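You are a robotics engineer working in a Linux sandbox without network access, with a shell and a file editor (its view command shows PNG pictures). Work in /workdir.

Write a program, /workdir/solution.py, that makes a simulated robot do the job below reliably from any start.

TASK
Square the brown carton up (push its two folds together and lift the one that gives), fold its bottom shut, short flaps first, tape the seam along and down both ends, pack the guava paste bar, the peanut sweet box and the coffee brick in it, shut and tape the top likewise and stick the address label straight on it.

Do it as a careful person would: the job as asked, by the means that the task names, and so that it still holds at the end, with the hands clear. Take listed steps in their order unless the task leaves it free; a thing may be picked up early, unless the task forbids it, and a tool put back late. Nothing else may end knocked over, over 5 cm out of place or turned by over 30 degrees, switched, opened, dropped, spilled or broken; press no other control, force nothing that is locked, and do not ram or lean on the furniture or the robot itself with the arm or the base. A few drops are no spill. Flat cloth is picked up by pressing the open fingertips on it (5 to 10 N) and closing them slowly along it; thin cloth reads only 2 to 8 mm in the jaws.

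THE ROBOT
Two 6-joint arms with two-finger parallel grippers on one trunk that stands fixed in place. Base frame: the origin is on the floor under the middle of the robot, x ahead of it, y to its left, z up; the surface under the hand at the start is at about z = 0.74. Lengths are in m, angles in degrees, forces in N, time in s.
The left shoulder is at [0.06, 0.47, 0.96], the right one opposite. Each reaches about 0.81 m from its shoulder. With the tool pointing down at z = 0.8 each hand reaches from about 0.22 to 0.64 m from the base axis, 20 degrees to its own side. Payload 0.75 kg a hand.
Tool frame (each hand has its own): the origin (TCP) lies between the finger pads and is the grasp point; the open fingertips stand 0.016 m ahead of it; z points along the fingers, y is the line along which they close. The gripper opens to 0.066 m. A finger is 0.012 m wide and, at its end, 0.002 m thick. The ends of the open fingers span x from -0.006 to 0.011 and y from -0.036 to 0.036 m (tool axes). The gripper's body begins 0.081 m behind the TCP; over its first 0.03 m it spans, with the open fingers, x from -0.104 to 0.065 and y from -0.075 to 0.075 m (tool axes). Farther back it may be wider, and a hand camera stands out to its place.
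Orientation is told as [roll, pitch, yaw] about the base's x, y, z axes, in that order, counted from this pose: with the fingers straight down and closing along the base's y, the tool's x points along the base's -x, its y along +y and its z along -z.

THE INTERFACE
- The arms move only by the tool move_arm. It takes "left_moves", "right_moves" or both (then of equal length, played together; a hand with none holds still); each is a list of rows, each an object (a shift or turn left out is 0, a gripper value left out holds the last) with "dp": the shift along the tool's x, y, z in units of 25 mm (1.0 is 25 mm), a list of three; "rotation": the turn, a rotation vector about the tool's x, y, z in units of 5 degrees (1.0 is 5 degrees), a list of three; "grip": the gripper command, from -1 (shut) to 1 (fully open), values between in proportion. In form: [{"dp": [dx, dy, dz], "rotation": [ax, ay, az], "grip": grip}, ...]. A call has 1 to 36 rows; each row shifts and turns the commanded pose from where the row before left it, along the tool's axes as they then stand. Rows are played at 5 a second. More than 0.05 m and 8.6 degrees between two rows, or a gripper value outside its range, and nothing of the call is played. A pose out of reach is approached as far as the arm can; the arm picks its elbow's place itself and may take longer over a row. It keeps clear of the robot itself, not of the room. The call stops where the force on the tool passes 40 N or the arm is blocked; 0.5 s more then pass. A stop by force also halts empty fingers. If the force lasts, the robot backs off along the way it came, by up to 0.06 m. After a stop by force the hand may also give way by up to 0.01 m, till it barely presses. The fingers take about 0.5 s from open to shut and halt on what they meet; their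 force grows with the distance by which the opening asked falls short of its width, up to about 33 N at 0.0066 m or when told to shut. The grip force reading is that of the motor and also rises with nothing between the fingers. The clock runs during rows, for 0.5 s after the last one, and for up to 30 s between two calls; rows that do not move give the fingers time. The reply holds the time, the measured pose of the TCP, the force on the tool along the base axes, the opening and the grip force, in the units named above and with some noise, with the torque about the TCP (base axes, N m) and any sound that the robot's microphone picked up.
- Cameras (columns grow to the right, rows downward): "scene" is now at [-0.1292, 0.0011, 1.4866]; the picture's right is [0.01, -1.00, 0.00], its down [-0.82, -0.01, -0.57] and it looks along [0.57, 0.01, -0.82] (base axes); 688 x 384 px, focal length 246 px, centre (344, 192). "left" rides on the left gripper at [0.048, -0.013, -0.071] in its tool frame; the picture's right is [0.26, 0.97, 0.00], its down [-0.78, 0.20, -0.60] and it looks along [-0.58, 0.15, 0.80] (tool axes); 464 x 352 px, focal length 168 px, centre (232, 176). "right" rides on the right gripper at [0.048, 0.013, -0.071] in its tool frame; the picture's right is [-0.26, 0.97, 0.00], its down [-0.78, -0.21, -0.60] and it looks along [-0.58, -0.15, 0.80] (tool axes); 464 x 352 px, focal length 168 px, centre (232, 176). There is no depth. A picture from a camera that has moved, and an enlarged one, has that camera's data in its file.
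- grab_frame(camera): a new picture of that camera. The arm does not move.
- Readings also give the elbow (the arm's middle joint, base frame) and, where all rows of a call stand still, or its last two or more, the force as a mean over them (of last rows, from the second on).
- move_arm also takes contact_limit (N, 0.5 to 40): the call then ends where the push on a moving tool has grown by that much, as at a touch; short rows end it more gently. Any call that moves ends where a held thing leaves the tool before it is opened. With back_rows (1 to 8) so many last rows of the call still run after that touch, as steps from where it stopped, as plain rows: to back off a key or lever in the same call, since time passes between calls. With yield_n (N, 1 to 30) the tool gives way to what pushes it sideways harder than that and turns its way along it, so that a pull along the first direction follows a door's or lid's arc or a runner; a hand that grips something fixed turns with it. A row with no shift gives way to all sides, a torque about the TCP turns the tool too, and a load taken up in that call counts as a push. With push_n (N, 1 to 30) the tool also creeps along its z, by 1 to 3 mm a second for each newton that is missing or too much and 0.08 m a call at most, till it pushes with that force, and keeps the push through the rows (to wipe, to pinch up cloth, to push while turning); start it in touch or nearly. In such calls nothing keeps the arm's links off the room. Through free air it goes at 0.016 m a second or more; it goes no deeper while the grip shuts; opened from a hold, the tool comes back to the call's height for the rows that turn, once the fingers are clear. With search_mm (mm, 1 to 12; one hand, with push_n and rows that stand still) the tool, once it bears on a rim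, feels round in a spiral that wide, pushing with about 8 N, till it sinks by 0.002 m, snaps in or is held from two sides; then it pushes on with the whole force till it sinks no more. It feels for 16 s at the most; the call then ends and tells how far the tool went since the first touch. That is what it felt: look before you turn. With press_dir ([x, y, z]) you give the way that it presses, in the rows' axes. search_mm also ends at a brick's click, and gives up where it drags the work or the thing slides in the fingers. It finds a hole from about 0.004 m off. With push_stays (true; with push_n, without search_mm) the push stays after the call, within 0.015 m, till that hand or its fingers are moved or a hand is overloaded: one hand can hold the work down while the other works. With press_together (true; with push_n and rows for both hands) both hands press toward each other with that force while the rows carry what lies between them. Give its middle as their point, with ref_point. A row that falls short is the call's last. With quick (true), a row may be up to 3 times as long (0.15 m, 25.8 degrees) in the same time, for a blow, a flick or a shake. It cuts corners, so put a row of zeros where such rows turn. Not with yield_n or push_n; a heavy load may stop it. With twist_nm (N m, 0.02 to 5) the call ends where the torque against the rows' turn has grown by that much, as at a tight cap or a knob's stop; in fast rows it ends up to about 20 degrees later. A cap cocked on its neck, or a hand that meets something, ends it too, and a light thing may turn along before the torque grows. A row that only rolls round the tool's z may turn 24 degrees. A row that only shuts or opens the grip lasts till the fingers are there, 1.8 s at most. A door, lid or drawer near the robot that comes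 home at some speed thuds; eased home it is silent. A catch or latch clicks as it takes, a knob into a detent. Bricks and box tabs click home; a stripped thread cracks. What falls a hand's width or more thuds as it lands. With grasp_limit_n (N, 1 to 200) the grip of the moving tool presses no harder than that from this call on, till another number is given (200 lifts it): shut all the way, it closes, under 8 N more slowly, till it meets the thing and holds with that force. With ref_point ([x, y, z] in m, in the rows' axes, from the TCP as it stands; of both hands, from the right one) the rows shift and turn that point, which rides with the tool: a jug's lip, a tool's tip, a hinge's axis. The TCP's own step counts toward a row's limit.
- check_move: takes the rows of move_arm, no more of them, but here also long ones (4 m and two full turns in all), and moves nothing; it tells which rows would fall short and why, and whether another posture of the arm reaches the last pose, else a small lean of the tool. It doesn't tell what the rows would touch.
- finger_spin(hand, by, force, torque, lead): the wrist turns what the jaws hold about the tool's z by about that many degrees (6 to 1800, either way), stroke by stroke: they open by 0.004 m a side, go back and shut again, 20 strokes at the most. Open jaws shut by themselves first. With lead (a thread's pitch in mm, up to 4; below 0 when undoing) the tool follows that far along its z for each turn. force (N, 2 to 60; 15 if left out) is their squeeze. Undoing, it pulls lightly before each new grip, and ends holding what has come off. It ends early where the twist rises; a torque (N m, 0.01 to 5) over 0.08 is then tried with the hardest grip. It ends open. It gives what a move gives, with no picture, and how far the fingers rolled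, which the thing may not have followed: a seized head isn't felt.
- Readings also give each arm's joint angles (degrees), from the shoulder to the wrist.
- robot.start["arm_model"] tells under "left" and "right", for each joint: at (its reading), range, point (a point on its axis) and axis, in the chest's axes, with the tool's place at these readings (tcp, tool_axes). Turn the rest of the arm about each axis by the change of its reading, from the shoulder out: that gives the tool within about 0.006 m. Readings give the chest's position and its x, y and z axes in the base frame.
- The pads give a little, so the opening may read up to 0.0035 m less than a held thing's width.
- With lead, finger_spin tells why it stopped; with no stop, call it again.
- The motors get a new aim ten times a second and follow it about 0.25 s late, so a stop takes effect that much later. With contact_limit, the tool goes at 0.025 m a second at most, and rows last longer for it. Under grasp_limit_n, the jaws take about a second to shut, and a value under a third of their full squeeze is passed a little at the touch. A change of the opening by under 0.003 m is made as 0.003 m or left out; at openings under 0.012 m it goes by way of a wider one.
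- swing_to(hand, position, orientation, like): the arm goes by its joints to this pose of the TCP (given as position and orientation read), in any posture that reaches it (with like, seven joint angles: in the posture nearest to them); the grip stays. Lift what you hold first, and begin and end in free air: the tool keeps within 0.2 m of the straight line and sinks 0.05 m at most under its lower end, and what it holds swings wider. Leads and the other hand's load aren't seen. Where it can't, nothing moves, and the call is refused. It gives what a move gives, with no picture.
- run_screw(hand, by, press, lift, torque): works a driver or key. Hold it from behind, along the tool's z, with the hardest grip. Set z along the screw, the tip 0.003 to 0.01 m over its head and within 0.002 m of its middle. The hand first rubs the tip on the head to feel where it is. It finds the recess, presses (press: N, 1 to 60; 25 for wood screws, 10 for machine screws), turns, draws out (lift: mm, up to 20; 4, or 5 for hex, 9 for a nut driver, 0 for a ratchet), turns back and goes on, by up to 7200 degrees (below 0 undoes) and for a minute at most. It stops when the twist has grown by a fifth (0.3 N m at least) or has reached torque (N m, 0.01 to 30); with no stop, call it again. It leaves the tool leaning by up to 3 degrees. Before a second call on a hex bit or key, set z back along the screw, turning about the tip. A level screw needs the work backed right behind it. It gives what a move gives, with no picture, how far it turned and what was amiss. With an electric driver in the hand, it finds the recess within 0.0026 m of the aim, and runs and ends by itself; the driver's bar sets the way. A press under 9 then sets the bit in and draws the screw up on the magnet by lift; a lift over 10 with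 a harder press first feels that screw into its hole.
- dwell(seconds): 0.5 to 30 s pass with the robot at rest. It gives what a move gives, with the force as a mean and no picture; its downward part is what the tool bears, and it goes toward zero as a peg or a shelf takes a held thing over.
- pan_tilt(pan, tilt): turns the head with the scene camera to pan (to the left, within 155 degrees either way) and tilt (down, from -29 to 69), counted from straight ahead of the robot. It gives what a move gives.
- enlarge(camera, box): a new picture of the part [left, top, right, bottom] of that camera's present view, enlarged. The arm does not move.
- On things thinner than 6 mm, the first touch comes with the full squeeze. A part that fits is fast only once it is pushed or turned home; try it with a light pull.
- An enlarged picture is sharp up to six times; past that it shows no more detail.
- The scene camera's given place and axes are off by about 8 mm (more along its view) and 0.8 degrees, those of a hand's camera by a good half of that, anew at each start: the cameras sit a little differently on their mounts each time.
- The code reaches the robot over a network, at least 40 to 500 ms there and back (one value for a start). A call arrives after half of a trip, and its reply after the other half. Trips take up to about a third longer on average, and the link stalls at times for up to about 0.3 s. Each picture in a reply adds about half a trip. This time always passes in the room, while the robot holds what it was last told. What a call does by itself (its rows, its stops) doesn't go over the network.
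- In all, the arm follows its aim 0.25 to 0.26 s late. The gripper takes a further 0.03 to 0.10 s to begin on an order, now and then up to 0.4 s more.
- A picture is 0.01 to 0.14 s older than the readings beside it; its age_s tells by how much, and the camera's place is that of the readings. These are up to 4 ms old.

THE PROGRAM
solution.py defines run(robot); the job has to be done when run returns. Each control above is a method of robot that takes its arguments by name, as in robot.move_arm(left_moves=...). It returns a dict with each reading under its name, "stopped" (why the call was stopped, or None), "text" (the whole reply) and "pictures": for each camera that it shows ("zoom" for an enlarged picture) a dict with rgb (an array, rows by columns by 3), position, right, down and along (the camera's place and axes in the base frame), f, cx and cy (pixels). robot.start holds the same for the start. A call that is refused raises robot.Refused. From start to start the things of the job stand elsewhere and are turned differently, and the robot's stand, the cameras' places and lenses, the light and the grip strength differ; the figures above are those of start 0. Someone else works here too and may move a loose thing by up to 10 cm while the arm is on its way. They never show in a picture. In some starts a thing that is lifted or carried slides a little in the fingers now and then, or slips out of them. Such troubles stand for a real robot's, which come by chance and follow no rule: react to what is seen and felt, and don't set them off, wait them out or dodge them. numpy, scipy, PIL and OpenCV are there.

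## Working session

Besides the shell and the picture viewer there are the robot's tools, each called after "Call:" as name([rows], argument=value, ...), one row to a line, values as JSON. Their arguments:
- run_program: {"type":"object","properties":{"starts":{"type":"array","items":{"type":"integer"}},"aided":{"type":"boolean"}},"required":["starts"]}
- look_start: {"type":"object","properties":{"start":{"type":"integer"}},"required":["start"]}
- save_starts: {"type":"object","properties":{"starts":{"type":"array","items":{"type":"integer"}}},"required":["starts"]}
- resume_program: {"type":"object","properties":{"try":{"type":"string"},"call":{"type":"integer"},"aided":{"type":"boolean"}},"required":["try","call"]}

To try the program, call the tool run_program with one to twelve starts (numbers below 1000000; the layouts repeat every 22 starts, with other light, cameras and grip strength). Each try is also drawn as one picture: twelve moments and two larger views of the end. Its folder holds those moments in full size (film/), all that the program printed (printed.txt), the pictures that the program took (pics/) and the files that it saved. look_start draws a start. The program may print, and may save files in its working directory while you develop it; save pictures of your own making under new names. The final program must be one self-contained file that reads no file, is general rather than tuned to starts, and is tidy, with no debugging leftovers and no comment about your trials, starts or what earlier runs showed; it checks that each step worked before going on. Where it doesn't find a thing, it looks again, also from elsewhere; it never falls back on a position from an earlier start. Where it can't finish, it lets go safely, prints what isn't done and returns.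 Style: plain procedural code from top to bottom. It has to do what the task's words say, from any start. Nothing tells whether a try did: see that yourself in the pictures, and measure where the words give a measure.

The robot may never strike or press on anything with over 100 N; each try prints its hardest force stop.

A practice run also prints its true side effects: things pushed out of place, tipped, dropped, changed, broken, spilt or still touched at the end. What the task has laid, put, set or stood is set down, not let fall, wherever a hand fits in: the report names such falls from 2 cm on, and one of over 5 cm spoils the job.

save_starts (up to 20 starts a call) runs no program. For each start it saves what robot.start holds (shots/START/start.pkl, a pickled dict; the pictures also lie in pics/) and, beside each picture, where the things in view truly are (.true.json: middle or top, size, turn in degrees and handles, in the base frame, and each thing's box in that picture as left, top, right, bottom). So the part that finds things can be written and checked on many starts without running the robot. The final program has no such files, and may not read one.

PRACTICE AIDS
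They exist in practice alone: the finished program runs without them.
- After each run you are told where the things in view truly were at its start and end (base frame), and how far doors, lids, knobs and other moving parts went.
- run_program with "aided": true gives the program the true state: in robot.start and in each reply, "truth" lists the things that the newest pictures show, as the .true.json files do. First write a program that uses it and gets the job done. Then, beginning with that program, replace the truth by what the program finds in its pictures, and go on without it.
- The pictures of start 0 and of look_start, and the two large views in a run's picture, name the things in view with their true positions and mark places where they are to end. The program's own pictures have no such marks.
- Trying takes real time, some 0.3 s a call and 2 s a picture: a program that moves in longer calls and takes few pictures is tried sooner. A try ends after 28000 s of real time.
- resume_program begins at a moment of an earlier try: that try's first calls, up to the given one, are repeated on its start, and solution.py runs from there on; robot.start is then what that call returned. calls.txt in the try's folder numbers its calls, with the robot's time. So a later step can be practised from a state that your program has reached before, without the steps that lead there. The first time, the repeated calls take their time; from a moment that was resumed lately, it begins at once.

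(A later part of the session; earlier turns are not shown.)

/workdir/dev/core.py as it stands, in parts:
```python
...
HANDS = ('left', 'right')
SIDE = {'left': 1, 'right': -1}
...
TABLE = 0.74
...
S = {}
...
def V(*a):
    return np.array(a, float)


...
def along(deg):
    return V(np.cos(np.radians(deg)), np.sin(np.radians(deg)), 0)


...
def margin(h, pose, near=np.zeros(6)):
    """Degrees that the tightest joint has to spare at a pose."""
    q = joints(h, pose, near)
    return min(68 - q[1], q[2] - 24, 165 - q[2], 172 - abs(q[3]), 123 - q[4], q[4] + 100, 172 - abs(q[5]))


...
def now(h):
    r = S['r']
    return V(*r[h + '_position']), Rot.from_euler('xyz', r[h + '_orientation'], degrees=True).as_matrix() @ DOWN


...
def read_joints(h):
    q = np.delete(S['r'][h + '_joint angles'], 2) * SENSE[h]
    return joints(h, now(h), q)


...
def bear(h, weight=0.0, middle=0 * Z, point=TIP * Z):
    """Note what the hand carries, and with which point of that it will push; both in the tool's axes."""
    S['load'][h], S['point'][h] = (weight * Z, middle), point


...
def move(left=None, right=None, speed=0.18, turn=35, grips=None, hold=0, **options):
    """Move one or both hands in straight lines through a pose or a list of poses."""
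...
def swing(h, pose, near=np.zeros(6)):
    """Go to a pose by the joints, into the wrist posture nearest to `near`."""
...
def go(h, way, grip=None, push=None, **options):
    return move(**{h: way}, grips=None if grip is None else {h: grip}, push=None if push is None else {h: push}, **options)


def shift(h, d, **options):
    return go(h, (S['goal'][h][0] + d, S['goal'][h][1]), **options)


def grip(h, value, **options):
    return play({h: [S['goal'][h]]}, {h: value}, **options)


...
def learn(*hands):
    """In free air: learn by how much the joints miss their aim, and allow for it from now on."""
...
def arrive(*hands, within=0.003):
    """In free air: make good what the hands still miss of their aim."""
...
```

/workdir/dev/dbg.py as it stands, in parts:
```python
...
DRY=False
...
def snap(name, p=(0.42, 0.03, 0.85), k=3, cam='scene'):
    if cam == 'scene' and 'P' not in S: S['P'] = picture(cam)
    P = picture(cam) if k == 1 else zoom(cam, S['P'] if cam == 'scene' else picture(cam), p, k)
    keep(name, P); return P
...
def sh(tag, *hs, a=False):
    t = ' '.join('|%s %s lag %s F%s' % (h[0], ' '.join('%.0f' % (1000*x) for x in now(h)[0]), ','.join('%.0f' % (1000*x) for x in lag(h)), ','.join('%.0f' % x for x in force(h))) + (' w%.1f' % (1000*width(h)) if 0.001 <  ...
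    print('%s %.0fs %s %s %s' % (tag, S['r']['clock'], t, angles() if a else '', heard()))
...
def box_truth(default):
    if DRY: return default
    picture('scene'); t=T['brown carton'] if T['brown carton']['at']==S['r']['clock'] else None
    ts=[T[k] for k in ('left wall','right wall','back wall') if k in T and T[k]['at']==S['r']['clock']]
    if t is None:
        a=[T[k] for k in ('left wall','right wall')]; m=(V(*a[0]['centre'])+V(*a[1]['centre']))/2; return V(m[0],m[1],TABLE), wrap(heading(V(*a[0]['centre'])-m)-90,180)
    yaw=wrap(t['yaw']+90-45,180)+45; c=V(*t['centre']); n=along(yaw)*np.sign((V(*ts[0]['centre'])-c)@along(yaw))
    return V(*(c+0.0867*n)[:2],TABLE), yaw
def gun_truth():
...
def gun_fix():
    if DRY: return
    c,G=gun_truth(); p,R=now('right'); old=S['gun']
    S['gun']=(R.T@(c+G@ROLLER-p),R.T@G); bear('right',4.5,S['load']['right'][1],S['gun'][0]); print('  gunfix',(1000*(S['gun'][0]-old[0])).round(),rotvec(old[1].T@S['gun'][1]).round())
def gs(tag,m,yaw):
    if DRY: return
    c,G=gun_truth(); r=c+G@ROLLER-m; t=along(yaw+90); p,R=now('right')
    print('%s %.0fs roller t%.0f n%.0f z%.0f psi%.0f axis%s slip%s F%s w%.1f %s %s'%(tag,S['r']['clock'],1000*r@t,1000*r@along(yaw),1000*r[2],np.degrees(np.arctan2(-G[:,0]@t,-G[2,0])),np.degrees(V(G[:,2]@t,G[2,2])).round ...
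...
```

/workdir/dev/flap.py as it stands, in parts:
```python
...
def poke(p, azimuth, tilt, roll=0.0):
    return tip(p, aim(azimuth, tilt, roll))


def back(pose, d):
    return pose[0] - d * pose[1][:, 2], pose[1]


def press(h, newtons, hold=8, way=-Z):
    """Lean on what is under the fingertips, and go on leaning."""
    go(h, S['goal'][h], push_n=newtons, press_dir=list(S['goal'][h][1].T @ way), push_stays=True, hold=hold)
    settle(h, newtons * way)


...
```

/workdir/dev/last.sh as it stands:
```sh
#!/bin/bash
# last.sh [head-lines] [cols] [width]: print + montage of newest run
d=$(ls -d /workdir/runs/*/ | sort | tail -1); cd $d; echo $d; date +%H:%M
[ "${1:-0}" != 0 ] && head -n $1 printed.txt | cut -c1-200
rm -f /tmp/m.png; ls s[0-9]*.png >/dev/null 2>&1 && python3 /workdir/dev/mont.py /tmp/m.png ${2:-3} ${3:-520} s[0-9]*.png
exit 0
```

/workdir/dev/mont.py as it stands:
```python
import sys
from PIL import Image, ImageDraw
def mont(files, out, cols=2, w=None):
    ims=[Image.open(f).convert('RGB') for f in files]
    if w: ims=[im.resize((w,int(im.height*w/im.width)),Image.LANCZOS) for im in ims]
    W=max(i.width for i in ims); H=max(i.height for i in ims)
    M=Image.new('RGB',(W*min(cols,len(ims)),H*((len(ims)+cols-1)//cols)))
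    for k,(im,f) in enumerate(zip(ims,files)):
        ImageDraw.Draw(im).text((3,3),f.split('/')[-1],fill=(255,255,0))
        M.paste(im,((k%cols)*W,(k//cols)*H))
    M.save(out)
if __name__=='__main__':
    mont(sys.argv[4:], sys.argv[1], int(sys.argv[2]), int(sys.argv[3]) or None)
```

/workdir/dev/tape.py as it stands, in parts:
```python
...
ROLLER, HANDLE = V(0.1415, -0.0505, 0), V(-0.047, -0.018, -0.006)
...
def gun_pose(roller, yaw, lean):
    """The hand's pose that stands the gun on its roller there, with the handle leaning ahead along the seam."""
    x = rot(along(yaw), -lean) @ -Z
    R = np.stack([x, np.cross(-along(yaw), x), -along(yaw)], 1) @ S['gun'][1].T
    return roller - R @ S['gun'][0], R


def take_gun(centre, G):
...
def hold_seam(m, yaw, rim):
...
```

```bash
cd /workdir/dev
cat e24.py e25.py; cat ../runs/062_start5/printed.txt ../runs/063_start5/printed.txt ../runs/065_start5/printed.txt ../runs/066_start5/printed.txt | cut -c1-170; tail -1 ../runs/076_start5/calls.txt
```

```text
def main(robot):
    m,yaw=box_truth((V(0.389,0.011,0.74),63)); rim=0.187; t=along(yaw+90); n=along(yaw); L=0.1355
    S['gun'] = gun_hold(47).T @ (ROLLER - HANDLE), gun_hold(47).T
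    bear('right', 4.5, gun_hold(47).T @ (V(0.02, 0, 0) - HANDLE), S['gun'][0]); gun_fix()
    def at(e,z,lean): return gun_pose(m+e*t+(rim+0.002+z)*Z,yaw,lean)
    settle('right',-6*t); settle('left',-20*Z)
    def do(tag,way,push,speed=0.025,**k): go('right',[at(*w) for w in way],speed=speed,push=push,**k); gs(tag,m,yaw)
    gs('start',m,yaw)
    for lean in (42,36,30,24,18,12):
        do('lean%d'%lean,[(L-0.008,-0.048,lean)],-6*t,turn=10)
    do('down',[(L-0.004,-0.06,12)],-6*t)
    snap('lean',m+rim*Z+0.05*t,3)
    for d in (0.02,0.04,0.06,0.08):
        do('off',[(L+d,-0.06,45)],0*t)
    snap('off',m+rim*Z+0.1*t,4)
def main(robot):
    m,yaw=box_truth((V(0.389,0.011,0.74),63)); rim=0.187; t=along(yaw+90); n=along(yaw); L=0.1355
    S['gun'] = gun_hold(47).T @ (ROLLER - HANDLE), gun_hold(47).T
    bear('right', 4.5, gun_hold(47).T @ (V(0.02, 0, 0) - HANDLE), S['gun'][0]); gun_fix()
    def at(e,z,lean): return gun_pose(m+e*t+(rim+0.002+z)*Z,yaw,lean)
    settle('right',0*t)
    go('right',[at(0.17,-0.02,55),at(0.13,0.025,58),at(0.0,0.03,58),at(-0.12,0.03,30)],speed=0.08); gs('away',m,yaw)
    snap('near',m+rim*Z+0.1*t,6)
shut 264s |r 445 -322 762 lag 1,-0,1 F-1,-1,2 w22.1  
  gunfix [-1.  3. -1.] [-2.  4. -2.]
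seam 279s |l 314 49 950 lag 2,-1,-7 F-0,-1,16 w45.9  br[349, -66, 876] -27.0 
held 282s |l 315 46 950 lag 0,0,0 F-0,-2,23 w45.9  br[349, -66, 876] -27.0 
  gunfix [-0. -0.  1.] [ 1. -0. -0.]
ready 283s roller t-155 n-0 z133 psi3 axis[ 1. -0.] slip[-0. -0. -0.] F[-0. -0. -0.] w21.8  in[389, 12, 921] -27.0 
wall 286s roller t-135 n-0 z130 psi3 axis[3. 0.] slip[ 3. -0.  0.] F[-11.  15.  -3.] w21.8  in[389, 12, 921] -27.0 
up3 287s roller t-136 n-3 z155 psi4 axis[-1. -0.] slip[-2. -0.  1.] F[  3. -15. -10.] w21.8  in[389, 12, 921] -27.0 
up6 290s roller t-137 n-2 z180 psi7 axis[-2. -0.] slip[-3. -0.  6.] F[  1. -15. -12.] w23.1  in[389, 12, 921] -27.0 HEARD rip, rip
round 292s roller t-127 n-6 z195 psi11 axis[-0.  1.] slip[-0. -1.  1.] F[-7. 20.  4.] w21.8  in[389, 12, 921] -27.0 HEARD rip
on 294s roller t-133 n-10 z192 psi12 axis[2. 1.] slip[ 2. -1.  1.] F[-1. -2. -6.] w21.8  in[389, 12, 921] -27.0 
top 298s roller t-33 n-9 z201 psi20 axis[0. 1.] slip[-0. -2.  4.] F[-2. 10.  6.] w22.8  in[387, 13, 921] -27.0 HEARD rip
let go 300s roller t-33 n-9 z201 psi20 axis[0. 1.] slip[-0. -2.  4.] F[-2.  9.  6.] w22.8  in[387, 12, 921] -27.0 
  gunfix [ 9. -9.  4.] [-2.  2.  3.]
mid 307s roller t89 n-4 z201 psi19 axis[1. 1.] slip[-0. -2. -4.] F[-4. -8.  3.] w21.8  in[387, 12, 921] -27.0 HEARD rip, rip, rip
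anchor 312s |l 436 63 938 lag 0,0,0 F4,-2,20 w45.9  in[387, 12, 921] -27.0 
end 316s roller t116 n-7 z201 psi40 axis[1. 3.] slip[-2. -2.  2.] F[ -7. -10.   2.] w23.1  in[387, 12, 921] -27.0 HEARD rip
round 320s roller t154 n-10 z143 psi47 axis[1. 6.] slip[-2. -2. -6.] F[11. 14. -4.] w21.8  in[387, 12, 921] -27.0 
press 322s roller t134 n-10 z164 psi47 axis[2. 4.] slip[-1. -3. -7.] F[ 6.  3. -6.] w22.1  in[387, 12, 921] -27.0 HEARD rip
down 324s roller t135 n-11 z141 psi47 axis[1. 5.] slip[-2. -3. -8.] F[17. 18. -1.] w22.4  in[387, 12, 921] -27.0 HEARD rip
down 326s roller t134 n-10 z114 psi46 axis[1. 4.] slip[-1. -3. -8.] F[ 3. -2. -0.] w22.4  in[387, 12, 921] -27.0 
lean44 328s roller t139 n-11 z115 psi40 axis[-1.  5.] slip[-1. -3. -9.] F[12. 10. -3.] w22.4  in[387, 12, 921] -27.0 
lean37 330s roller t146 n-10 z120 psi33 axis[-1.  4.] slip[-1. -3. -9.] F[15. 14.  1.] w22.4  in[387, 12, 921] -27.0 
lean30 332s roller t153 n-9 z125 psi25 axis[-2.  3.] slip[ 0. -3. -9.] F[14. 12.  3.] w22.4  in[387, 12, 921] -27.0 
lean24 333s roller t159 n-8 z130 psi18 axis[-0.  2.] slip[ 2. -3. -9.] F[13. 10.  4.] w22.4  in[387, 12, 921] -27.0 
off 338s roller t196 n-12 z112 psi31 axis[0. 4.] slip[-2. -3. -8.] F[ -9. -14.  -8.] w22.4  in[387, 12, 921] -27.0 
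  !reach right [0.1467 0.1518 1.0972] [ 96.  52.  16. -51.  88.  10.]
[('right hand out of reach, approached as far as the arm can', 'row 5 (row 5: the arm is stretched; short by 0.009 m and 0.0 degrees)')]
ABORT SystemExit('reach') [('main', 553), ('do', 536), ('go', 266), ('move', 249), ('play', 220), ('said', 341)]
  gunfix [21. 21. -1.] [-3. -1. -5.]
start 324s roller t135 n-9 z141 psi47 axis[1. 4.] slip[ 1.  0. -0.] F[18. 18. -2.] w22.4  in[387, 12, 921] -27.0 
lean42 326s roller t130 n-19 z142 psi43 axis[11. -2.] slip[10. -6. -6.] F[17. 15. -4.] w24.1  in[392, 3, 921] -24.0 
lean36 328s roller t132 n-19 z145 psi37 axis[11. -1.] slip[10. -6. -6.] F[16. 15. -5.] w24.1  in[392, 3, 921] -24.0 HEARD snap
lean30 329s roller t134 n-20 z147 psi31 axis[11. -0.] slip[10. -6. -6.] F[15. 15. -4.] w24.4  in[392, 3, 921] -24.0 
lean24 331s roller t137 n-19 z149 psi24 axis[11.  1.] slip[10. -5. -7.] F[15. 14. -3.] w24.4  in[392, 3, 921] -24.0 
lean18 333s roller t140 n-20 z152 psi17 axis[11.  2.] slip[10. -6. -7.] F[14. 13. -1.] w24.4  in[392, 3, 921] -24.0 
lean12 334s roller t142 n-17 z156 psi11 axis[13.  2.] slip[13. -5. -7.] F[12. 12.  0.] w24.4  in[392, 3, 921] -24.0 
down 336s roller t143 n-17 z156 psi11 axis[11.  2.] slip[11. -6. -8.] F[10.  8.  8.] w24.8  in[392, 3, 921] -24.0 
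off 342s roller t162 n-21 z128 psi44 axis[12. -2.] slip[ 9. -7. -4.] F[-11. -13.  -6.] w23.1  in[392, 2, 921] -24.0 
off 344s roller t180 n-18 z127 psi44 axis[12. -2.] slip[ 8. -7. -4.] F[-11. -14.  -6.] w23.1  in[392, 2, 921] -24.0 
off 345s roller t199 n-19 z128 psi45 axis[12. -2.] slip[ 8. -7. -3.] F[-6. -6. -4.] w23.1  in[392, 2, 921] -24.0 
  !reach right [0.1065 0.1707 1.0406] [102.  59.  19. -63.  85.  16.]
[('right hand out of reach, approached as far as the arm can', 'row 1 (row 1: the arm is stretched; short by 0.006 m and 0.0 degrees)')]
ABORT SystemExit('reach') [('main', 540), ('do', 533), ('go', 266), ('move', 249), ('play', 220), ('said', 341)]
  gunfix [ 30.  35. -15.] [ 5. -9. -9.]
  stop: row 3 (right hand): passed its limit at 40 N 
away 345s roller t173 n-11 z97 psi53 axis[9. 2.] slip[-0. -0.  0.] F[ -7. -10.  -5.] w23.1  in[392, 2, 921] -24.0 
441 719.5 s enlarge
```

```bash
cd /workdir/dev; cat >> tape.py <<'E'


def roller():
    p, R = now('right')
    return p + R @ S['gun'][0]


def lay_gun(centre, G):
    def lying(z):
        R = G @ S['gun'][1].T
        return centre + G @ ROLLER + z * Z - R @ S['gun'][0], R
    go('right', [lying(0.2), lying(0.06)], speed=0.15)
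    learn('right'); gun_fix()
    go('right', lying(0.02), speed=0.05)
    go('right', lying(-0.004), speed=0.02, push=-2 * Z)
    bear('right')
    grip('right', 0.6)
    go('right', back(S['goal']['right'], 0.03), push=0 * Z, speed=0.05)
    shift('right', 0.12 * Z)


def tape(m, yaw, rim):
    n, t, end = along(yaw), along(yaw + 90), 0.1355
    def at(e, z, lean):
        return gun_pose(m + e * t + (rim + 0.002 + z) * Z, yaw, lean)
    def roll(tag, way, push, speed=0.025, **options):
        go('right', [at(*w) for w in way], speed=speed, push=push, **options); gs(tag,m,yaw)
    def anchor(z):
        return poke(m + 0.058 * n - 0.02 * t + (rim + z) * Z, -100, 50)
    go('right', at(-0.18, 0.02, 10), speed=0.12, turn=25)
    learn('right'); gun_fix()
    hold_seam(m, yaw, rim)
    m,yaw=box_truth((m,yaw)); n,t=along(yaw),along(yaw+90)
    go('right', at(-0.155, -0.055, 3), speed=0.05)
    arrive('right'); gun_fix(); gs('ready',m,yaw)
    roll('wall', [(-end + 0.01, -0.055, 3)], 5 * t, hold=2)
    roll('up', [(-end + 0.012, -0.008, 3)], 6 * t + 2 * Z)
    roll('round', [(-end + 0.002, 0.01, 5), (-end + 0.008, 0.022, 7), (-0.108, 0.02, 10)], 2 * t)
    roll('on', [(-0.108, 0.008, 10)], 2 * t - 9 * Z, hold=2)
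    roll('top', [(-0.06, 0.008, 15), (-0.02, 0.008, 15)], 3 * t - 9 * Z, 0.04)
    p, R = S['goal']['left']
    go('left', [(p + 0.05 * Z, R), (p + V(0, 0.16, 0.08), R)], push=0 * Z)
    swing('left', back(anchor(0.05), 0.08))
    roll('mid', [(0.03, 0.008, 22), (0.07, 0.008, 25)], 3 * t - 9 * Z, 0.04)
    go('left', anchor(0.03), grip=0.4)
    learn('left')
    go('left', anchor(0.004), speed=0.04, push=-10 * Z)
    press('left', 20); sh('anchor','left',a=True)
    roll('end', [(0.115, 0.008, 42)], 3 * t - 8 * Z, 0.03)
    roll('round', [(0.13, 0.01, 47), (0.143, 0.002, 50), (0.145, -0.01, 52)], 0 * t)
    roll('press', [(end - 0.008, -0.012, 52)], -6 * t, hold=2)
    roll('down', [(end - 0.01, -0.048, 52)], -6 * t - 2 * Z)
    for lean in (44, 38, 32, 26):
        roll('lean%d'%lean, [(end - 0.01, -0.048, lean)], -6 * t, turn=12)
    snap('cut',m+rim*Z+0.05*t,3)
    roll('off', [(end + 0.012, -0.045, 45), (end + 0.015, 0.0, 52), (0.13, 0.035, 55)], 0 * t, 0.05)
    roll('away', [(0.0, 0.035, 55), (-0.12, 0.035, 30)], 0 * t, 0.1)
    go('left', back(S['goal']['left'], 0.12), push=0 * Z)
E
cat > e34.py <<'E'
def main(robot):
    import sys
    rim=0.1025 if not DRY or len(sys.argv)<3 else 0.187
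    m,yaw=box_truth((V(0.41,-0.016,TABLE),60)); print(m,yaw)
    if DRY:
        swing('left',poke(V(0.45,0.05,0.92),-100,55)); swing('right',poke(V(0.39,-0.07,0.92),88,55))
    move(**{h:(S['goal'][h][0]+V(0,SIDE[h]*0.12,0.06),S['goal'][h][1]) for h in HANDS})
    c,G=gun_truth(); take_gun(c,G)
    tape(m,yaw,rim)
    snap('near',m+rim*Z+0.06*along(yaw+90),4)
    lay_gun(c,G); snap('done',m+rim*Z,4)
E
cat core.py dbg.py flap.py tape.py e34.py > ../solution.py; python3 dry.py 1;  python3 dry.py 1 1 | grep -v "^swing"
```

```text
[ 0.41  -0.016  0.74 ] 60
swing left [-30.  34.  82. -63.  60. 102.] 34
swing right [  35.   19.  108.   76.   43. -109.] 49
main 616 l m=38 q=[-27  30  86 -62  62 103] q5min=62 dq4=1 | r m=49 q=[  18    4  116   65   58 -107] q5min=46 dq4=3
swing right [  26.    8.  114.  -15.   42. -139.] 33
take_gun 535 r m=35 q=[  26   11  117  -17   36 -137] q5min=25 dq4=4
take_gun 537 r m=41 q=[  26   27  120  -33   19 -120] q5min=19 dq4=2
take_gun 538 r m=41 q=[  26   27  120  -33   19 -120] q5min=19 dq4=0
take_gun 541 r m=31 q=[  26    5  112  -14   47 -141] q5min=21 dq4=3
tape 581 r m=33 q=[  26    6  109  -11   49 -139] q5min=49 dq4=2
swing left [ -68.   12.  100. -131.  -37.  110.] 41
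hold_seam 548 l m=47 q=[ -68   15  103 -125  -34  102] q5min=31 dq4=7
hold_seam 550 l m=42 q=[-68  26 108 -98 -27  72] q5min=27 dq4=3
press 427 l m=42 q=[-68  26 108 -98 -27  72] q5min=27 dq4=0
tape 585 r m=36 q=[ 31  32  70  27  42 -45] q5min=42 dq4=2
roll 578 r m=37 q=[ 31  31  71  27  41 -44] q5min=39 dq4=0
roll 578 r m=40 q=[ 34  28  74  25  39 -41] q5min=39 dq4=0
roll 578 r m=41 q=[ 34  27  68  21  46 -37] q5min=44 dq4=1
roll 578 r m=46 q=[ 40  22  74  10  41 -29] q5min=41 dq4=0
roll 578 r m=47 q=[ 41  21  75   8  41 -27] q5min=37 dq4=2
tape 593 l m=29 q=[ -54   -6  136 -105  -19   89] q5min=19 dq4=7
swing left [-27.  31.  79. -54.  64.  95.] 37
roll 578 r m=49 q=[ 74  19  81 -40  46  24] q5min=37 dq4=2
tape 596 l m=27 q=[-34  41  76 -58  56  98] q5min=56 dq4=1
tape 598 l m=24 q=[-34  44  76 -60  54 101] q5min=54 dq4=0
press 427 l m=24 q=[-34  44  76 -60  54 101] q5min=54 dq4=0
roll 578 r m=37 q=[ 89  31  71 -59  62  34] q5min=46 dq4=2
roll 578 r m=25 q=[ 96  43  62 -66  71  35] q5min=63 dq4=1
roll 578 r m=26 q=[ 95  42  63 -66  71  35] q5min=69 dq4=0
roll 578 r m=25 q=[ 94  43  69 -69  67  42] q5min=67 dq4=0
roll 578 r m=26 q=[ 93  42  70 -68  66  42] q5min=61 dq4=1
roll 578 r m=32 q=[ 90  36  74 -63  60  42] q5min=56 dq4=1
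roll 578 r m=36 q=[ 87  32  78 -59  55  42] q5min=51 dq4=1
roll 578 r m=40 q=[ 84  28  81 -54  50  40] q5min=45 dq4=1
roll 578 r m=25 q=[ 96  43  59 -65  72  33] q5min=47 dq4=2
roll 578 r m=30 q=[ 94  38  64 -68  72  30] q5min=36 dq4=7
tape 609 l m=28 q=[-31  40  79 -59  56 102] q5min=56 dq4=1
lay_gun 563 r m=31 q=[  34   18  134 -113   30  -35] q5min=27 dq4=12
lay_gun 565 r m=31 q=[  34   20  134 -116   31  -32] q5min=31 dq4=3
lay_gun 566 r m=31 q=[  34   27  134 -125   34  -22] q5min=34 dq4=1
lay_gun 568 r m=32 q=[  34   32  133 -129   36  -17] q5min=36 dq4=0
lay_gun 569 r m=28 q=[  36   26  137 -124   36  -19] q5min=36 dq4=2
lay_gun 570 r m=27 q=[  36   20  138 -117   33  -28] q5min=29 dq4=12
[ 0.41  -0.016  0.74 ] 60
main 616 l m=38 q=[-27  30  86 -62  62 103] q5min=62 dq4=1 | r m=49 q=[  18    4  116   65   58 -107] q5min=46 dq4=3
take_gun 535 r m=35 q=[  26   11  117  -17   36 -137] q5min=25 dq4=4
take_gun 537 r m=41 q=[  26   27  120  -33   19 -120] q5min=19 dq4=2
take_gun 538 r m=41 q=[  26   27  120  -33   19 -120] q5min=19 dq4=0
take_gun 541 r m=31 q=[  26    5  112  -14   47 -141] q5min=21 dq4=3
tape 581 r m=12 q=[ 32  33  36  13  68 -32] q5min=50 dq4=2
hold_seam 548 l m=33 q=[ -68    9   94 -139  -44  120] q5min=40 dq4=4
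hold_seam 550 l m=39 q=[ -68   12   99 -133  -38  112] q5min=32 dq4=2
press 427 l m=51 q=[ -68   16  104 -121  -32   98] q5min=32 dq4=0
tape 585 r m=16 q=[ 32  32  40  14  66 -32] q5min=56 dq4=1
roll 578 r m=33 q=[ 31  30  57  21  55 -36] q5min=53 dq4=0
roll 578 r m=26 q=[ 34  28  50  18  62 -30] q5min=54 dq4=0
roll 578 r m=21 q=[ 36  28  45  12  66 -28] q5min=61 dq4=1
roll 578 r m=30 q=[ 40  23  54   7  60 -25] q5min=58 dq4=0
roll 578 r m=33 q=[ 41  22  57   6  57 -24] q5min=53 dq4=1
tape 593 l m=31 q=[ -54  -15  126 -141  -29  128] q5min=29 dq4=5
roll 578 r m=42 q=[ 74  18  66 -33  58  12] q5min=53 dq4=2
tape 596 l m=33 q=[-34  35  70 -52  63  86] q5min=63 dq4=1
tape 598 l m=32 q=[-34  36  72 -54  60  90] q5min=60 dq4=0
press 427 l m=32 q=[-34  36  72 -54  60  90] q5min=60 dq4=0
roll 578 r m=34 q=[ 89  29  58 -53  70  20] q5min=59 dq4=1
roll 578 r m=26 q=[ 95  38  50 -61  77  20] q5min=71 dq4=1
roll 578 r m=28 q=[ 95  39  52 -63  77  22] q5min=75 dq4=0
roll 578 r m=30 q=[ 94  38  62 -65  72  29] q5min=72 dq4=0
roll 578 r m=31 q=[ 93  37  62 -64  71  29] q5min=67 dq4=1
roll 578 r m=37 q=[ 90  31  65 -57  66  29] q5min=63 dq4=1
roll 578 r m=40 q=[ 87  28  68 -52  62  28] q5min=59 dq4=1
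roll 578 r m=43 q=[ 84  25  70 -46  59  27] q5min=56 dq4=1
roll 578 r m=21 q=[ 95  40  45 -64  80  15] q5min=57 dq4=2
roll 578 r m=27 q=[ 94  36  51 -64  78  16] q5min=50 dq4=6
tape 609 l m=35 q=[-31  33  74 -53  63  90] q5min=63 dq4=1
lay_gun 563 r m=31 q=[  34   18  134 -113   30  -35] q5min=27 dq4=12
lay_gun 565 r m=31 q=[  34   20  134 -116   31  -32] q5min=31 dq4=3
lay_gun 566 r m=31 q=[  34   27  134 -125   34  -22] q5min=34 dq4=1
lay_gun 568 r m=32 q=[  34   32  133 -129   36  -17] q5min=36 dq4=0
lay_gun 569 r m=28 q=[  36   26  137 -124   36  -19] q5min=36 dq4=2
lay_gun 570 r m=27 q=[  36   20  138 -117   33  -28] q5min=29 dq4=12
```

```bash
cd /workdir/dev; python3 - <<'E'
s=open('core.py').read()
s=s.replace("    return min(68 - q[1], q[2] - 24,","    return min(103 + SIDE[h] * q[0], 68 - q[1], q[2] - 24,")
open('core.py','w').write(s)
E
cat core.py dbg.py flap.py tape.py e34.py > ../solution.py; python3 dry.py
```

```text
[ 0.41  -0.016  0.74 ] 60
swing left [-30.  34.  82. -63.  60. 102.] 34
swing right [  35.   19.  108.   76.   43. -109.] 49
swing right [  26.    8.  114.  -15.   42. -139.] 33
swing left [ -68.   12.  100. -131.  -37.  110.] 35
swing left [-27.  31.  79. -54.  64.  95.] 37
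roll 578 r m=7 q=[ 96  43  62 -66  71  35] q5min=63 dq4=1
roll 578 r m=8 q=[ 95  42  63 -66  71  35] q5min=69 dq4=0
roll 578 r m=7 q=[ 96  43  59 -65  72  33] q5min=47 dq4=2
```

Call:
resume_program(try="076_start5", call=441, aided=true)

```text
start 5: the program ran to its end; ended at 817 s after 67 calls; force stops 0; side effects: yd guava broken; picture: runs/077_start5/film.png
truly, at the start (base frame, m): brown carton middle [0.386, 0.149, 0.742], turned -90.0 degrees; guava paste bar middle [0.328, 0.419, 0.759], turned 126.0 degrees; brown carton inside top [0.342, 0.149, 0.828], turned -90.0 degrees; peanut sweet box middle [0.555, 0.333, 0.759], turned -58.0 degrees; coffee brick middle [0.679, 0.294, 0.761], turned -110.0 degrees; address label middle [0.41, -0.486, 0.815], turned -89.0 degrees; brown carton left wall middle [0.386, 0.184, 0.749], turned to 2.0 degrees (shut 90.0, open 0.0); brown carton left top flap middle [0.476, 0.185, 0.749], turned to 0.0 degrees (shut 90.0, open 0.0); brown carton left bottom flap middle [0.296, 0.184, 0.749], turned to 0.0 degrees (shut 90.0, open 0.0); brown carton back bottom flap middle [0.293, -0.021, 0.752], turned to 0.0 degrees (shut 90.0, open 0.0); brown carton front top flap middle [0.48, 0.149, 0.742], turned to 0.0 degrees (shut 90.0, open 0.0); brown carton back wall middle [0.387, -0.021, 0.752], turned to 178.0 degrees (shut 90.0, open 0.0); brown carton front bottom flap middle [0.293, 0.148, 0.742], turned to 0.0 degrees (shut 90.0, open 0.0); brown carton back top flap middle [0.481, -0.02, 0.752], turned to 0.0 degrees (shut 90.0, open 0.0)
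truly, at the end (base frame, m): brown carton middle [0.358, 0.117, 0.792], turned -25.0 degrees; guava paste bar middle [0.388, 0.015, 0.766], turned 67.0 degrees; brown carton inside top [0.322, 0.038, 0.748], turned -25.0 degrees; coffee brick middle [0.32, 0.053, 0.764], turned 65.0 degrees; address label middle [0.41, -0.486, 0.815], turned -89.0 degrees; red tape gun middle [0.51, -0.301, 0.769], turned -6.0 degrees; brown carton front top flap middle [0.343, 0.086, 0.869], turned to 52.5 degrees (shut 90.0, open 0.0); brown carton right top flap middle [0.393, 0.005, 0.841], turned to 87.5 degrees (shut 90.0, open 0.0); label feeder middle [0.436, -0.485, 0.777], turned -89.0 degrees; brown carton right wall middle [0.432, -0.013, 0.792], turned to 90.0 degrees (shut 90.0, open 0.0); brown carton back top flap middle [0.299, -0.011, 0.871], turned to 50.0 degrees (shut 90.0, open 0.0); brown carton right bottom flap middle [0.393, 0.005, 0.745], turned to 89.7 degrees (shut 90.0, open 0.0); brown carton left top flap middle [0.25, 0.071, 0.841], turned to 87.5 degrees (shut 90.0, open 0.0); brown carton back wall middle [0.285, -0.041, 0.792], turned to 90.0 degrees (shut 90.0, open 0.0); brown carton left wall middle [0.211, 0.089, 0.792], turned to 90.0 degrees (shut 90.0, open 0.0); leaflet middle [0.828, -0.103, 0.873], turned -85.0 degrees
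truly, parts that move: brown carton left wall turns from 90 (shut) to 0 (open) degrees: 2 at the start, 2 to 90 on the way, 90 at the end; brown carton left top flap turns from 90 (shut) to 0 (open) degrees: 0 at the start, 0 to 90 on the way, 87.5 at the end; brown carton left bottom flap turns from 90 (shut) to 0 (open) degrees: 0 at the start, 0 to 0 on the way, 0 at the end; brown carton back bottom flap turns from 90 (shut) to 0 (open) degrees: 0 at the start, 0 to 0 on the way, 0 at the end; brown carton front top flap turns from 90 (shut) to 0 (open) degrees: 0 at the start, -1.3 to 90.3 on the way, 52.5 at the end; brown carton back wall turns from 90 (shut) to 0 (open) degrees: 178 at the start, 90 to 178 on the way, 90 at the end; brown carton front bottom flap turns from 90 (shut) to 0 (open) degrees: 0 at the start, 0 to 90 on the way, 90 at the end; brown carton back top flap turns from 90 (shut) to 0 (open) degrees: 0 at the start, 0 to 90.3 on the way, 50 at the end
.0 
wall 749s roller t-136 n-1 z46 psi5 axis[2. 0.] slip[ 1. -0.  4.] F[-13.  10.  -5.] w22.4 btf=79 ftf=76 br[459, 52, 792] -29.0 HEARD rip
up 751s roller t-136 n-0 z92 psi7 axis[-2. -0.] slip[-2. -0.  6.] F[ -9.   3. -11.] w23.1 btf=79 ftf=76 br[459, 52, 792] -29.0 HEARD snap, rip, rip
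round 755s roller t-129 n-5 z116 psi15 axis[1. 1.] slip[ 1. -1.  6.] F[-10.  17.  -1.] w23.1 btf=79 ftf=76 br[459, 52, 792] -29.0 
on 756s roller t-129 n-5 z110 psi16 axis[-1.  1.] slip[-1. -1.  6.] F[-7. 11.  1.] w23.1 btf=79 ftf=76 br[459, 52, 792] -29.0 
top 760s roller t-127 n-34 z115 psi29 axis[-4.  8.] slip[-7. -4.  9.] F[-20.  16.  -3.] w25.1 btf=80 ftf=76 br[453, 45, 792] -31.0 
mid 768s roller t-18 n-38 z115 psi38 axis[-6. 15.] slip[-12.  -6.   9.] F[-16.  -6.  -5.] w25.4 btf=40 ftf=51 ltf=87 rtf=87 in[321, 36, 748] -26.0 
anchor 774s |l 468 30 853 lag 0,0,0 F-1,3,21 w46.2 btf=39 in[321, 36, 748] -26.0 
  stop: row 6 (right hand): the arm was blocked
end 775s roller t-25 n-41 z108 psi41 axis[-4. 15.] slip[-10.  -5.   6.] F[-2.  6. -1.] w23.8 btf=42 ftf=88 in[321, 35, 748] -26.0 
  stop: row 28 (right hand): the arm was blocked
round 781s roller t-18 n-41 z144 psi56 axis[ 5. 14.] slip[-7. -6.  4.] F[-0.  7. -2.] w23.1 btf=48 ftf=81 in[321, 36, 748] -26.0 
press 788s roller t-16 n-31 z151 psi69 axis[ 7. 13.] slip[-7. -6.  6.] F[-18.  -6.  -2.] w22.8 btf=54 ftf=76 in[321, 37, 748] -26.0 
down 791s roller t-19 n-28 z122 psi71 axis[ 5. 16.] slip[-8. -6.  6.] F[-15.   2.   2.] w23.4 btf=63 ftf=75 in[321, 37, 748] -26.0 
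lean44 793s roller t-20 n-29 z120 psi65 axis[ 2. 17.] slip[-10.  -6.   7.] F[-7. 14. -4.] w23.8 btf=62 ftf=74 ltf=89 rtf=89 in[321, 37, 748] -26.0 
lean38 794s roller t-21 n-29 z115 psi60 axis[-0. 16.] slip[-9. -6.  8.] F[-7. 14. -4.] w23.8 btf=62 ftf=74 ltf=89 rtf=89 in[321, 37, 748] -26.0 
lean32 796s roller t-19 n-30 z115 psi55 axis[-3. 17.] slip[-11.  -8.   8.] F[-6. 12. -2.] w24.4 btf=57 ftf=73 ltf=89 rtf=89 in[321, 37, 748] -26.0 
lean26 797s roller t-18 n-30 z116 psi50 axis[-7. 18.] slip[-13.  -9.   9.] F[-4. 11.  0.] w25.1 btf=51 ftf=73 ltf=89 rtf=89 in[321, 37, 748] -26.0 
  stop: row 9 (right hand): the arm was blocked
off 800s roller t-23 n-34 z105 psi61 axis[ 3. 18.] slip[-9. -6.  5.] F[ 2. 13. -1.] w23.1 btf=58 ftf=70 ltf=89 rtf=89 in[321, 37, 748] -26.0 
away 803s roller t-117 n-19 z133 psi27 axis[1. 2.] slip[-2. -4. -1.] F[ 1. -8. -6.] w21.5 btf=50 ftf=68 ltf=88 rtf=88 in[321, 37, 748] -26.0 HEARD snap
  gunfix [18. 30.  0.] [-3. -4. -2.]
```

```bash
cd /workdir/dev; ./last.sh 8; cat ../runs/059_start5/printed.txt | cut -c1-180; cat ../runs/058_start5/printed.txt | cut -c1-180
```

```text
/workdir/runs/077_start5/
05:36
[ 0.4171 -0.0155  0.74  ] 58.0
shut 727s |r 450 -322 763 lag 3,-1,0 F1,2,4 w22.1  
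  gunfix [-3. -0.  3.] [ 1.  4. -2.]
seam 742s |l 353 31 873 lag -5,-3,-15 F-4,9,22 w46.2 btf=79 ftf=76 br[459, 52, 792] -29.0 
held 744s |l 353 31 873 lag 0,0,0 F-6,11,25 w45.9 btf=79 ftf=76 br[459, 52, 792] -29.0 
  gunfix [-0.  0. -1.] [-1. -0.  0.]
ready 746s roller t-154 n-0 z51 psi3 axis[-1. -0.] slip[-0.  0.  0.] F[  6. -11.  -5.] w21.8 btf=79 ftf=76 br[459, 52, 792] -29.0 
wall 749s roller t-136 n-1 z46 psi5 axis[2. 0.] slip[ 1. -0.  4.] F[-13.  10.  -5.] w22.4 btf=79 ftf=76 br[459, 52, 792] -29.0 HEARD rip
shut 264s |r 445 -323 762 lag 2,1,1 F-2,-1,3 w22.1 
  gunfix [0. 2. 3.] [-0.  4. -1.]
seam 279s |l 314 48 950 lag 2,0,-7 F1,-2,14 w45.9 bbf=90 fbf=89 lbf=90 rbf=90 ftf=1 lw=90 br[349, -66, 876] -27.0
held 281s |l 315 46 950 lag 0,0,0 F-0,-2,23 w45.9 bbf=90 fbf=89 lbf=90 rbf=90 ftf=1 lw=90 br[349, -66, 876] -27.0
[0.3884 0.0113 0.74  ] 63.0
  gunfix [ 4. -0. -1.] [-0. -1.  0.]
ready 284s roller t-156 n-4 z132 psi15 axis[0. 1.] slip[ 0. -0. -0.] F[-6. 15. -3.] w21.8 bbf=90 fbf=89 lbf=90 rbf=90 ftf=1 lw=90 in[388, 11, 921] -27.0  
wall 287s roller t-138 n-6 z131 psi15 axis[-0.  1.] slip[ 0. -0. -1.] F[-5.  5. -6.] w21.8 bbf=90 fbf=89 lbf=90 rbf=90 ftf=2 lw=90 in[388, 10, 921] -27.0  
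up 289s roller t-136 n-3 z157 psi16 axis[0. 0.] slip[ 1.  0. -1.] F[  0. -11. -10.] w21.8 bbf=90 fbf=89 lbf=90 rbf=90 ftf=2 lw=90 in[388, 10, 921] -27.0  
up 290s roller t-130 n-1 z194 psi16 axis[-2. -0.] slip[ 0.  0. -0.] F[  2. -12.  -8.] w21.8 bbf=90 fbf=89 lbf=90 rbf=90 ftf=2 lw=90 in[388, 10, 921] -27.0  
over 292s roller t-119 n-3 z201 psi14 axis[0. 0.] slip[-0.  0. -1.] F[-4. 14.  3.] w21.8 bbf=90 fbf=89 lbf=90 rbf=90 ftf=2 lw=90 rw=90 in[388, 10, 921] -27.0  
top 295s roller t-79 n-1 z201 psi15 axis[ 1. -0.] slip[ 1. -0. -1.] F[-4. 15.  3.] w21.8 bbf=90 fbf=90 lbf=90 rbf=90 ftf=2 lw=90 rw=90 in[388, 10, 921] -27.0  
top 297s roller t-20 n-4 z200 psi15 axis[-1.  1.] slip[-2. -1. -0.] F[-1. 15.  3.] w21.8 bbf=90 fbf=90 lbf=90 rbf=90 ftf=2 lw=90 rw=90 in[388, 10, 921] -27.0  
shut 264s |r 446 -322 763 lag 1,-1,-0 F-2,-1,4 w22.1 
  gunfix [ 10.   4. -12.] [-0. -2. -2.]
seam 278s |l 324 47 959 lag -1,0,-21 F-4,4,26 w46.2 bbf=72 fbf=79 lbf=89 rbf=89 btf=-2 ftf=5 lw=90 in[385, 1, 921] -27.0
held 281s |l 324 47 957 lag 0,0,0 F-4,5,25 w46.5 bbf=73 fbf=81 lbf=89 rbf=89 btf=-1 ftf=5 lw=90 in[386, 1, 921] -27.0
[0.3864 0.0013 0.74  ] 63.0
  gunfix [ 3. -2. -2.] [-0. -1. -0.]
ready 285s roller t-158 n-5 z133 psi15 axis[1. 1.] slip[ 0. -0. -0.] F[-6. 13. -3.] w21.8 bbf=74 fbf=82 lbf=89 rbf=89 ftf=4 lw=90 in[386, 2, 921] -27.0  
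```

View /workdir/runs/077_start5/film.png

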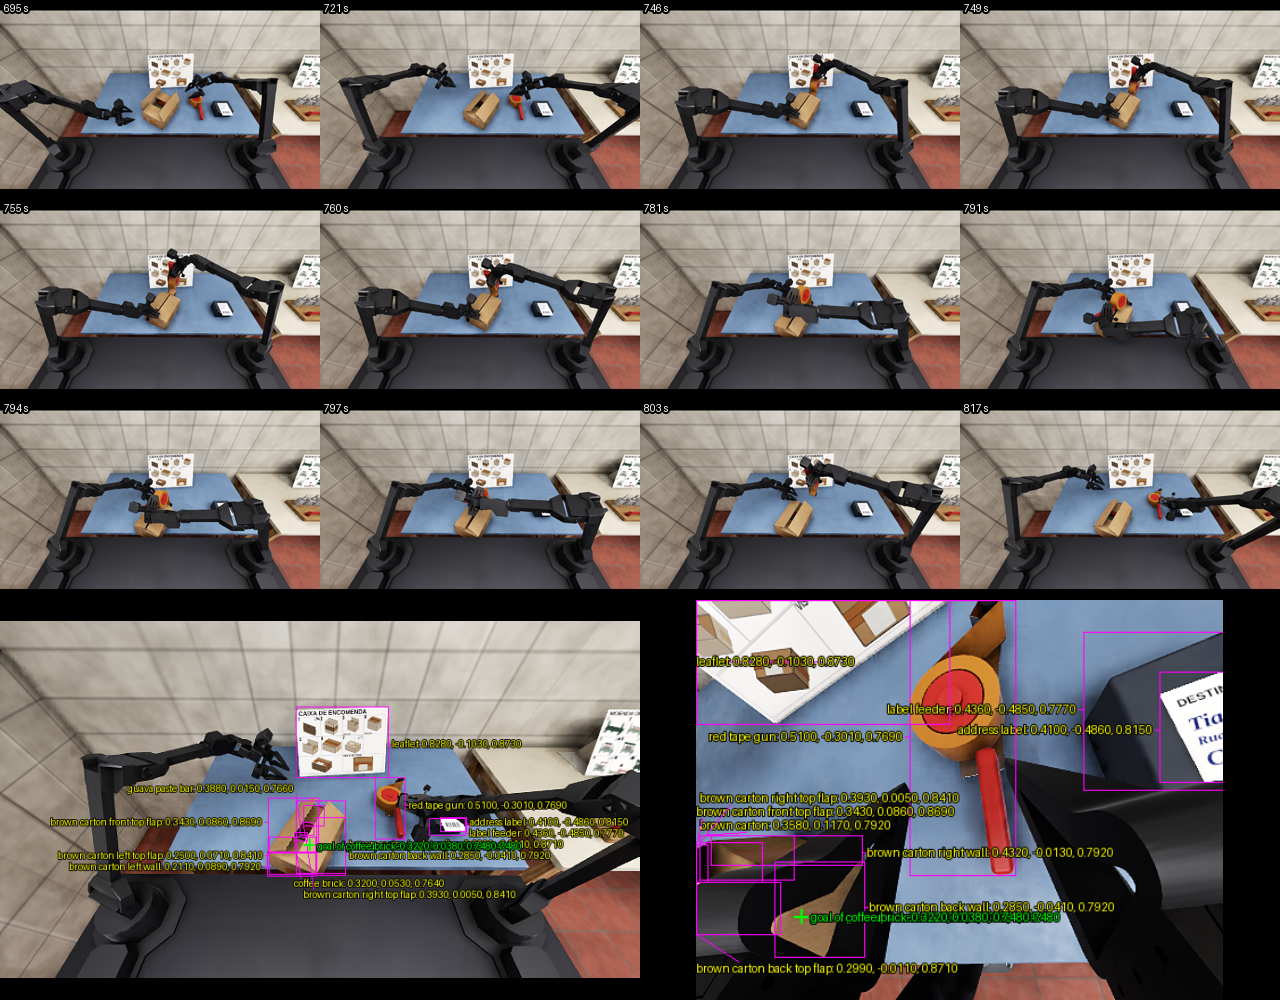

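```bash
cd /workdir/dev
sed -n 441,462p ../runs/077_start5/calls.txt
cat > e35.py <<'E'
def main(robot):
    m,yaw=box_truth(None); print(m,yaw); sh('x',*HANDS,a=True); print(S['r']['left_orientation'],read_joints('left'),S['r']['left_moment'])
    snap('a',now('left')[0],6); snap('b',k=1,cam='left'); snap('c',k=1,cam='right')
E
cat core.py dbg.py flap.py tape.py e35.py > ../solution.py
```

```text
441 719.5 s enlarge
442 719.6 s grab_frame
443 721.0 s move_arm
444 721.1 s grab_frame
445 723.5 s swing_to
446 724.7 s move_arm
447 726.1 s move_arm
448 727.0 s move_arm
449 729.9 s move_arm
450 735.6 s move_arm
451 735.7 s grab_frame
452 738.6 s swing_to
453 739.6 s move_arm
454 741.5 s move_arm
455 743.9 s move_arm
456 744.1 s grab_frame
457 746.3 s move_arm
458 746.4 s grab_frame
459 746.5 s grab_frame
460 748.7 s move_arm
461 748.8 s grab_frame
462 751.4 s move_arm
```

Call:
resume_program(try="077_start5", call=455, aided=true)

```text
start 5: the program ran to its end; ended at 745 s after 5 calls; force stops 0; side effects: yd guava broken; yd carton front top is still touched; yd gun is still touched; yd carton back top is still touched; picture: runs/078_start5/film.png
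truly, at the start (base frame, m): brown carton middle [0.386, 0.149, 0.742], turned -90.0 degrees; guava paste bar middle [0.328, 0.419, 0.759], turned 126.0 degrees; brown carton inside top [0.342, 0.149, 0.828], turned -90.0 degrees; peanut sweet box middle [0.555, 0.333, 0.759], turned -58.0 degrees; coffee brick middle [0.679, 0.294, 0.761], turned -110.0 degrees; address label middle [0.41, -0.486, 0.815], turned -89.0 degrees; brown carton left wall middle [0.386, 0.184, 0.749], turned to 2.0 degrees (shut 90.0, open 0.0); brown carton left top flap middle [0.476, 0.185, 0.749], turned to 0.0 degrees (shut 90.0, open 0.0); brown carton left bottom flap middle [0.296, 0.184, 0.749], turned to 0.0 degrees (shut 90.0, open 0.0); brown carton back bottom flap middle [0.293, -0.021, 0.752], turned to 0.0 degrees (shut 90.0, open 0.0); brown carton front top flap middle [0.48, 0.149, 0.742], turned to 0.0 degrees (shut 90.0, open 0.0); brown carton back wall middle [0.387, -0.021, 0.752], turned to 178.0 degrees (shut 90.0, open 0.0); brown carton front bottom flap middle [0.293, 0.148, 0.742], turned to 0.0 degrees (shut 90.0, open 0.0); brown carton back top flap middle [0.481, -0.02, 0.752], turned to 0.0 degrees (shut 90.0, open 0.0)
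truly, at the end (base frame, m): brown carton middle [0.459, 0.052, 0.792], turned -29.0 degrees; guava paste bar middle [0.493, -0.053, 0.766], turned 66.0 degrees; coffee brick middle [0.418, -0.008, 0.764], turned 61.0 degrees; address label middle [0.41, -0.486, 0.815], turned -89.0 degrees; brown carton left top flap middle [0.348, 0.015, 0.84], turned to 89.1 degrees (shut 90.0, open 0.0); red tape gun middle [0.592, -0.132, 1.009], turned -8.0 degrees; brown carton front top flap middle [0.439, 0.016, 0.853], turned to 76.1 degrees (shut 90.0, open 0.0); brown carton left wall middle [0.31, 0.035, 0.792], turned to 90.0 degrees (shut 90.0, open 0.0); brown carton back top flap middle [0.395, -0.062, 0.851], turned to 79.2 degrees (shut 90.0, open 0.0); brown carton left bottom flap middle [0.348, 0.015, 0.745], turned to 89.7 degrees (shut 90.0, open 0.0); brown carton back wall middle [0.375, -0.099, 0.792], turned to 90.0 degrees (shut 90.0, open 0.0); brown carton right top flap middle [0.486, -0.062, 0.84], turned to 89.1 degrees (shut 90.0, open 0.0); brown carton back bottom flap middle [0.395, -0.062, 0.742], turned to 90.0 degrees (shut 90.0, open 0.0); brown carton right bottom flap middle [0.486, -0.062, 0.745], turned to 89.7 degrees (shut 90.0, open 0.0); leaflet middle [0.828, -0.103, 0.873], turned -85.0 degrees
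truly, parts that move: brown carton left wall turns from 90 (shut) to 0 (open) degrees: 2 at the start, 2 to 90 on the way, 90 at the end; brown carton left top flap turns from 90 (shut) to 0 (open) degrees: 0 at the start, 0 to 89.1 on the way, 89.1 at the end; brown carton left bottom flap turns from 90 (shut) to 0 (open) degrees: 0 at the start, 0 to 89.7 on the way, 89.7 at the end; brown carton back bottom flap turns from 90 (shut) to 0 (open) degrees: 0 at the start, 0 to 90 on the way, 90 at the end; brown carton front top flap turns from 90 (shut) to 0 (open) degrees: 0 at the start, 0 to 76.1 on the way, 76.1 at the end; brown carton back wall turns from 90 (shut) to 0 (open) degrees: 178 at the start, 90 to 178 on the way, 90 at the end; brown carton front bottom flap turns from 90 (shut) to 0 (open) degrees: 0 at the start, 0 to 0 on the way, 0 at the end; brown carton back top flap turns from 90 (shut) to 0 (open) degrees: 0 at the start, 0 to 79.2 on the way, 79.2 at the end
[ 0.417  -0.0238  0.74  ] 61.0
x 744s |l 353 30 873 lag 0,0,0 F-5,11,24 w45.9 |r 573 -106 1053 lag 0,0,0 F-6,-5,-5 w21.8 btf=79 ftf=76 br[459, 52, 792] -29.0 
[0.9, -49.3, -33.2] [-65.3862  24.0444 109.3538 -95.3038 -24.7635  73.3683] [0.29, -0.08, -0.08]
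```

```bash
cd /workdir/dev; ./last.sh 0 2 700
```

```text
/workdir/runs/078_start5/
05:38
```

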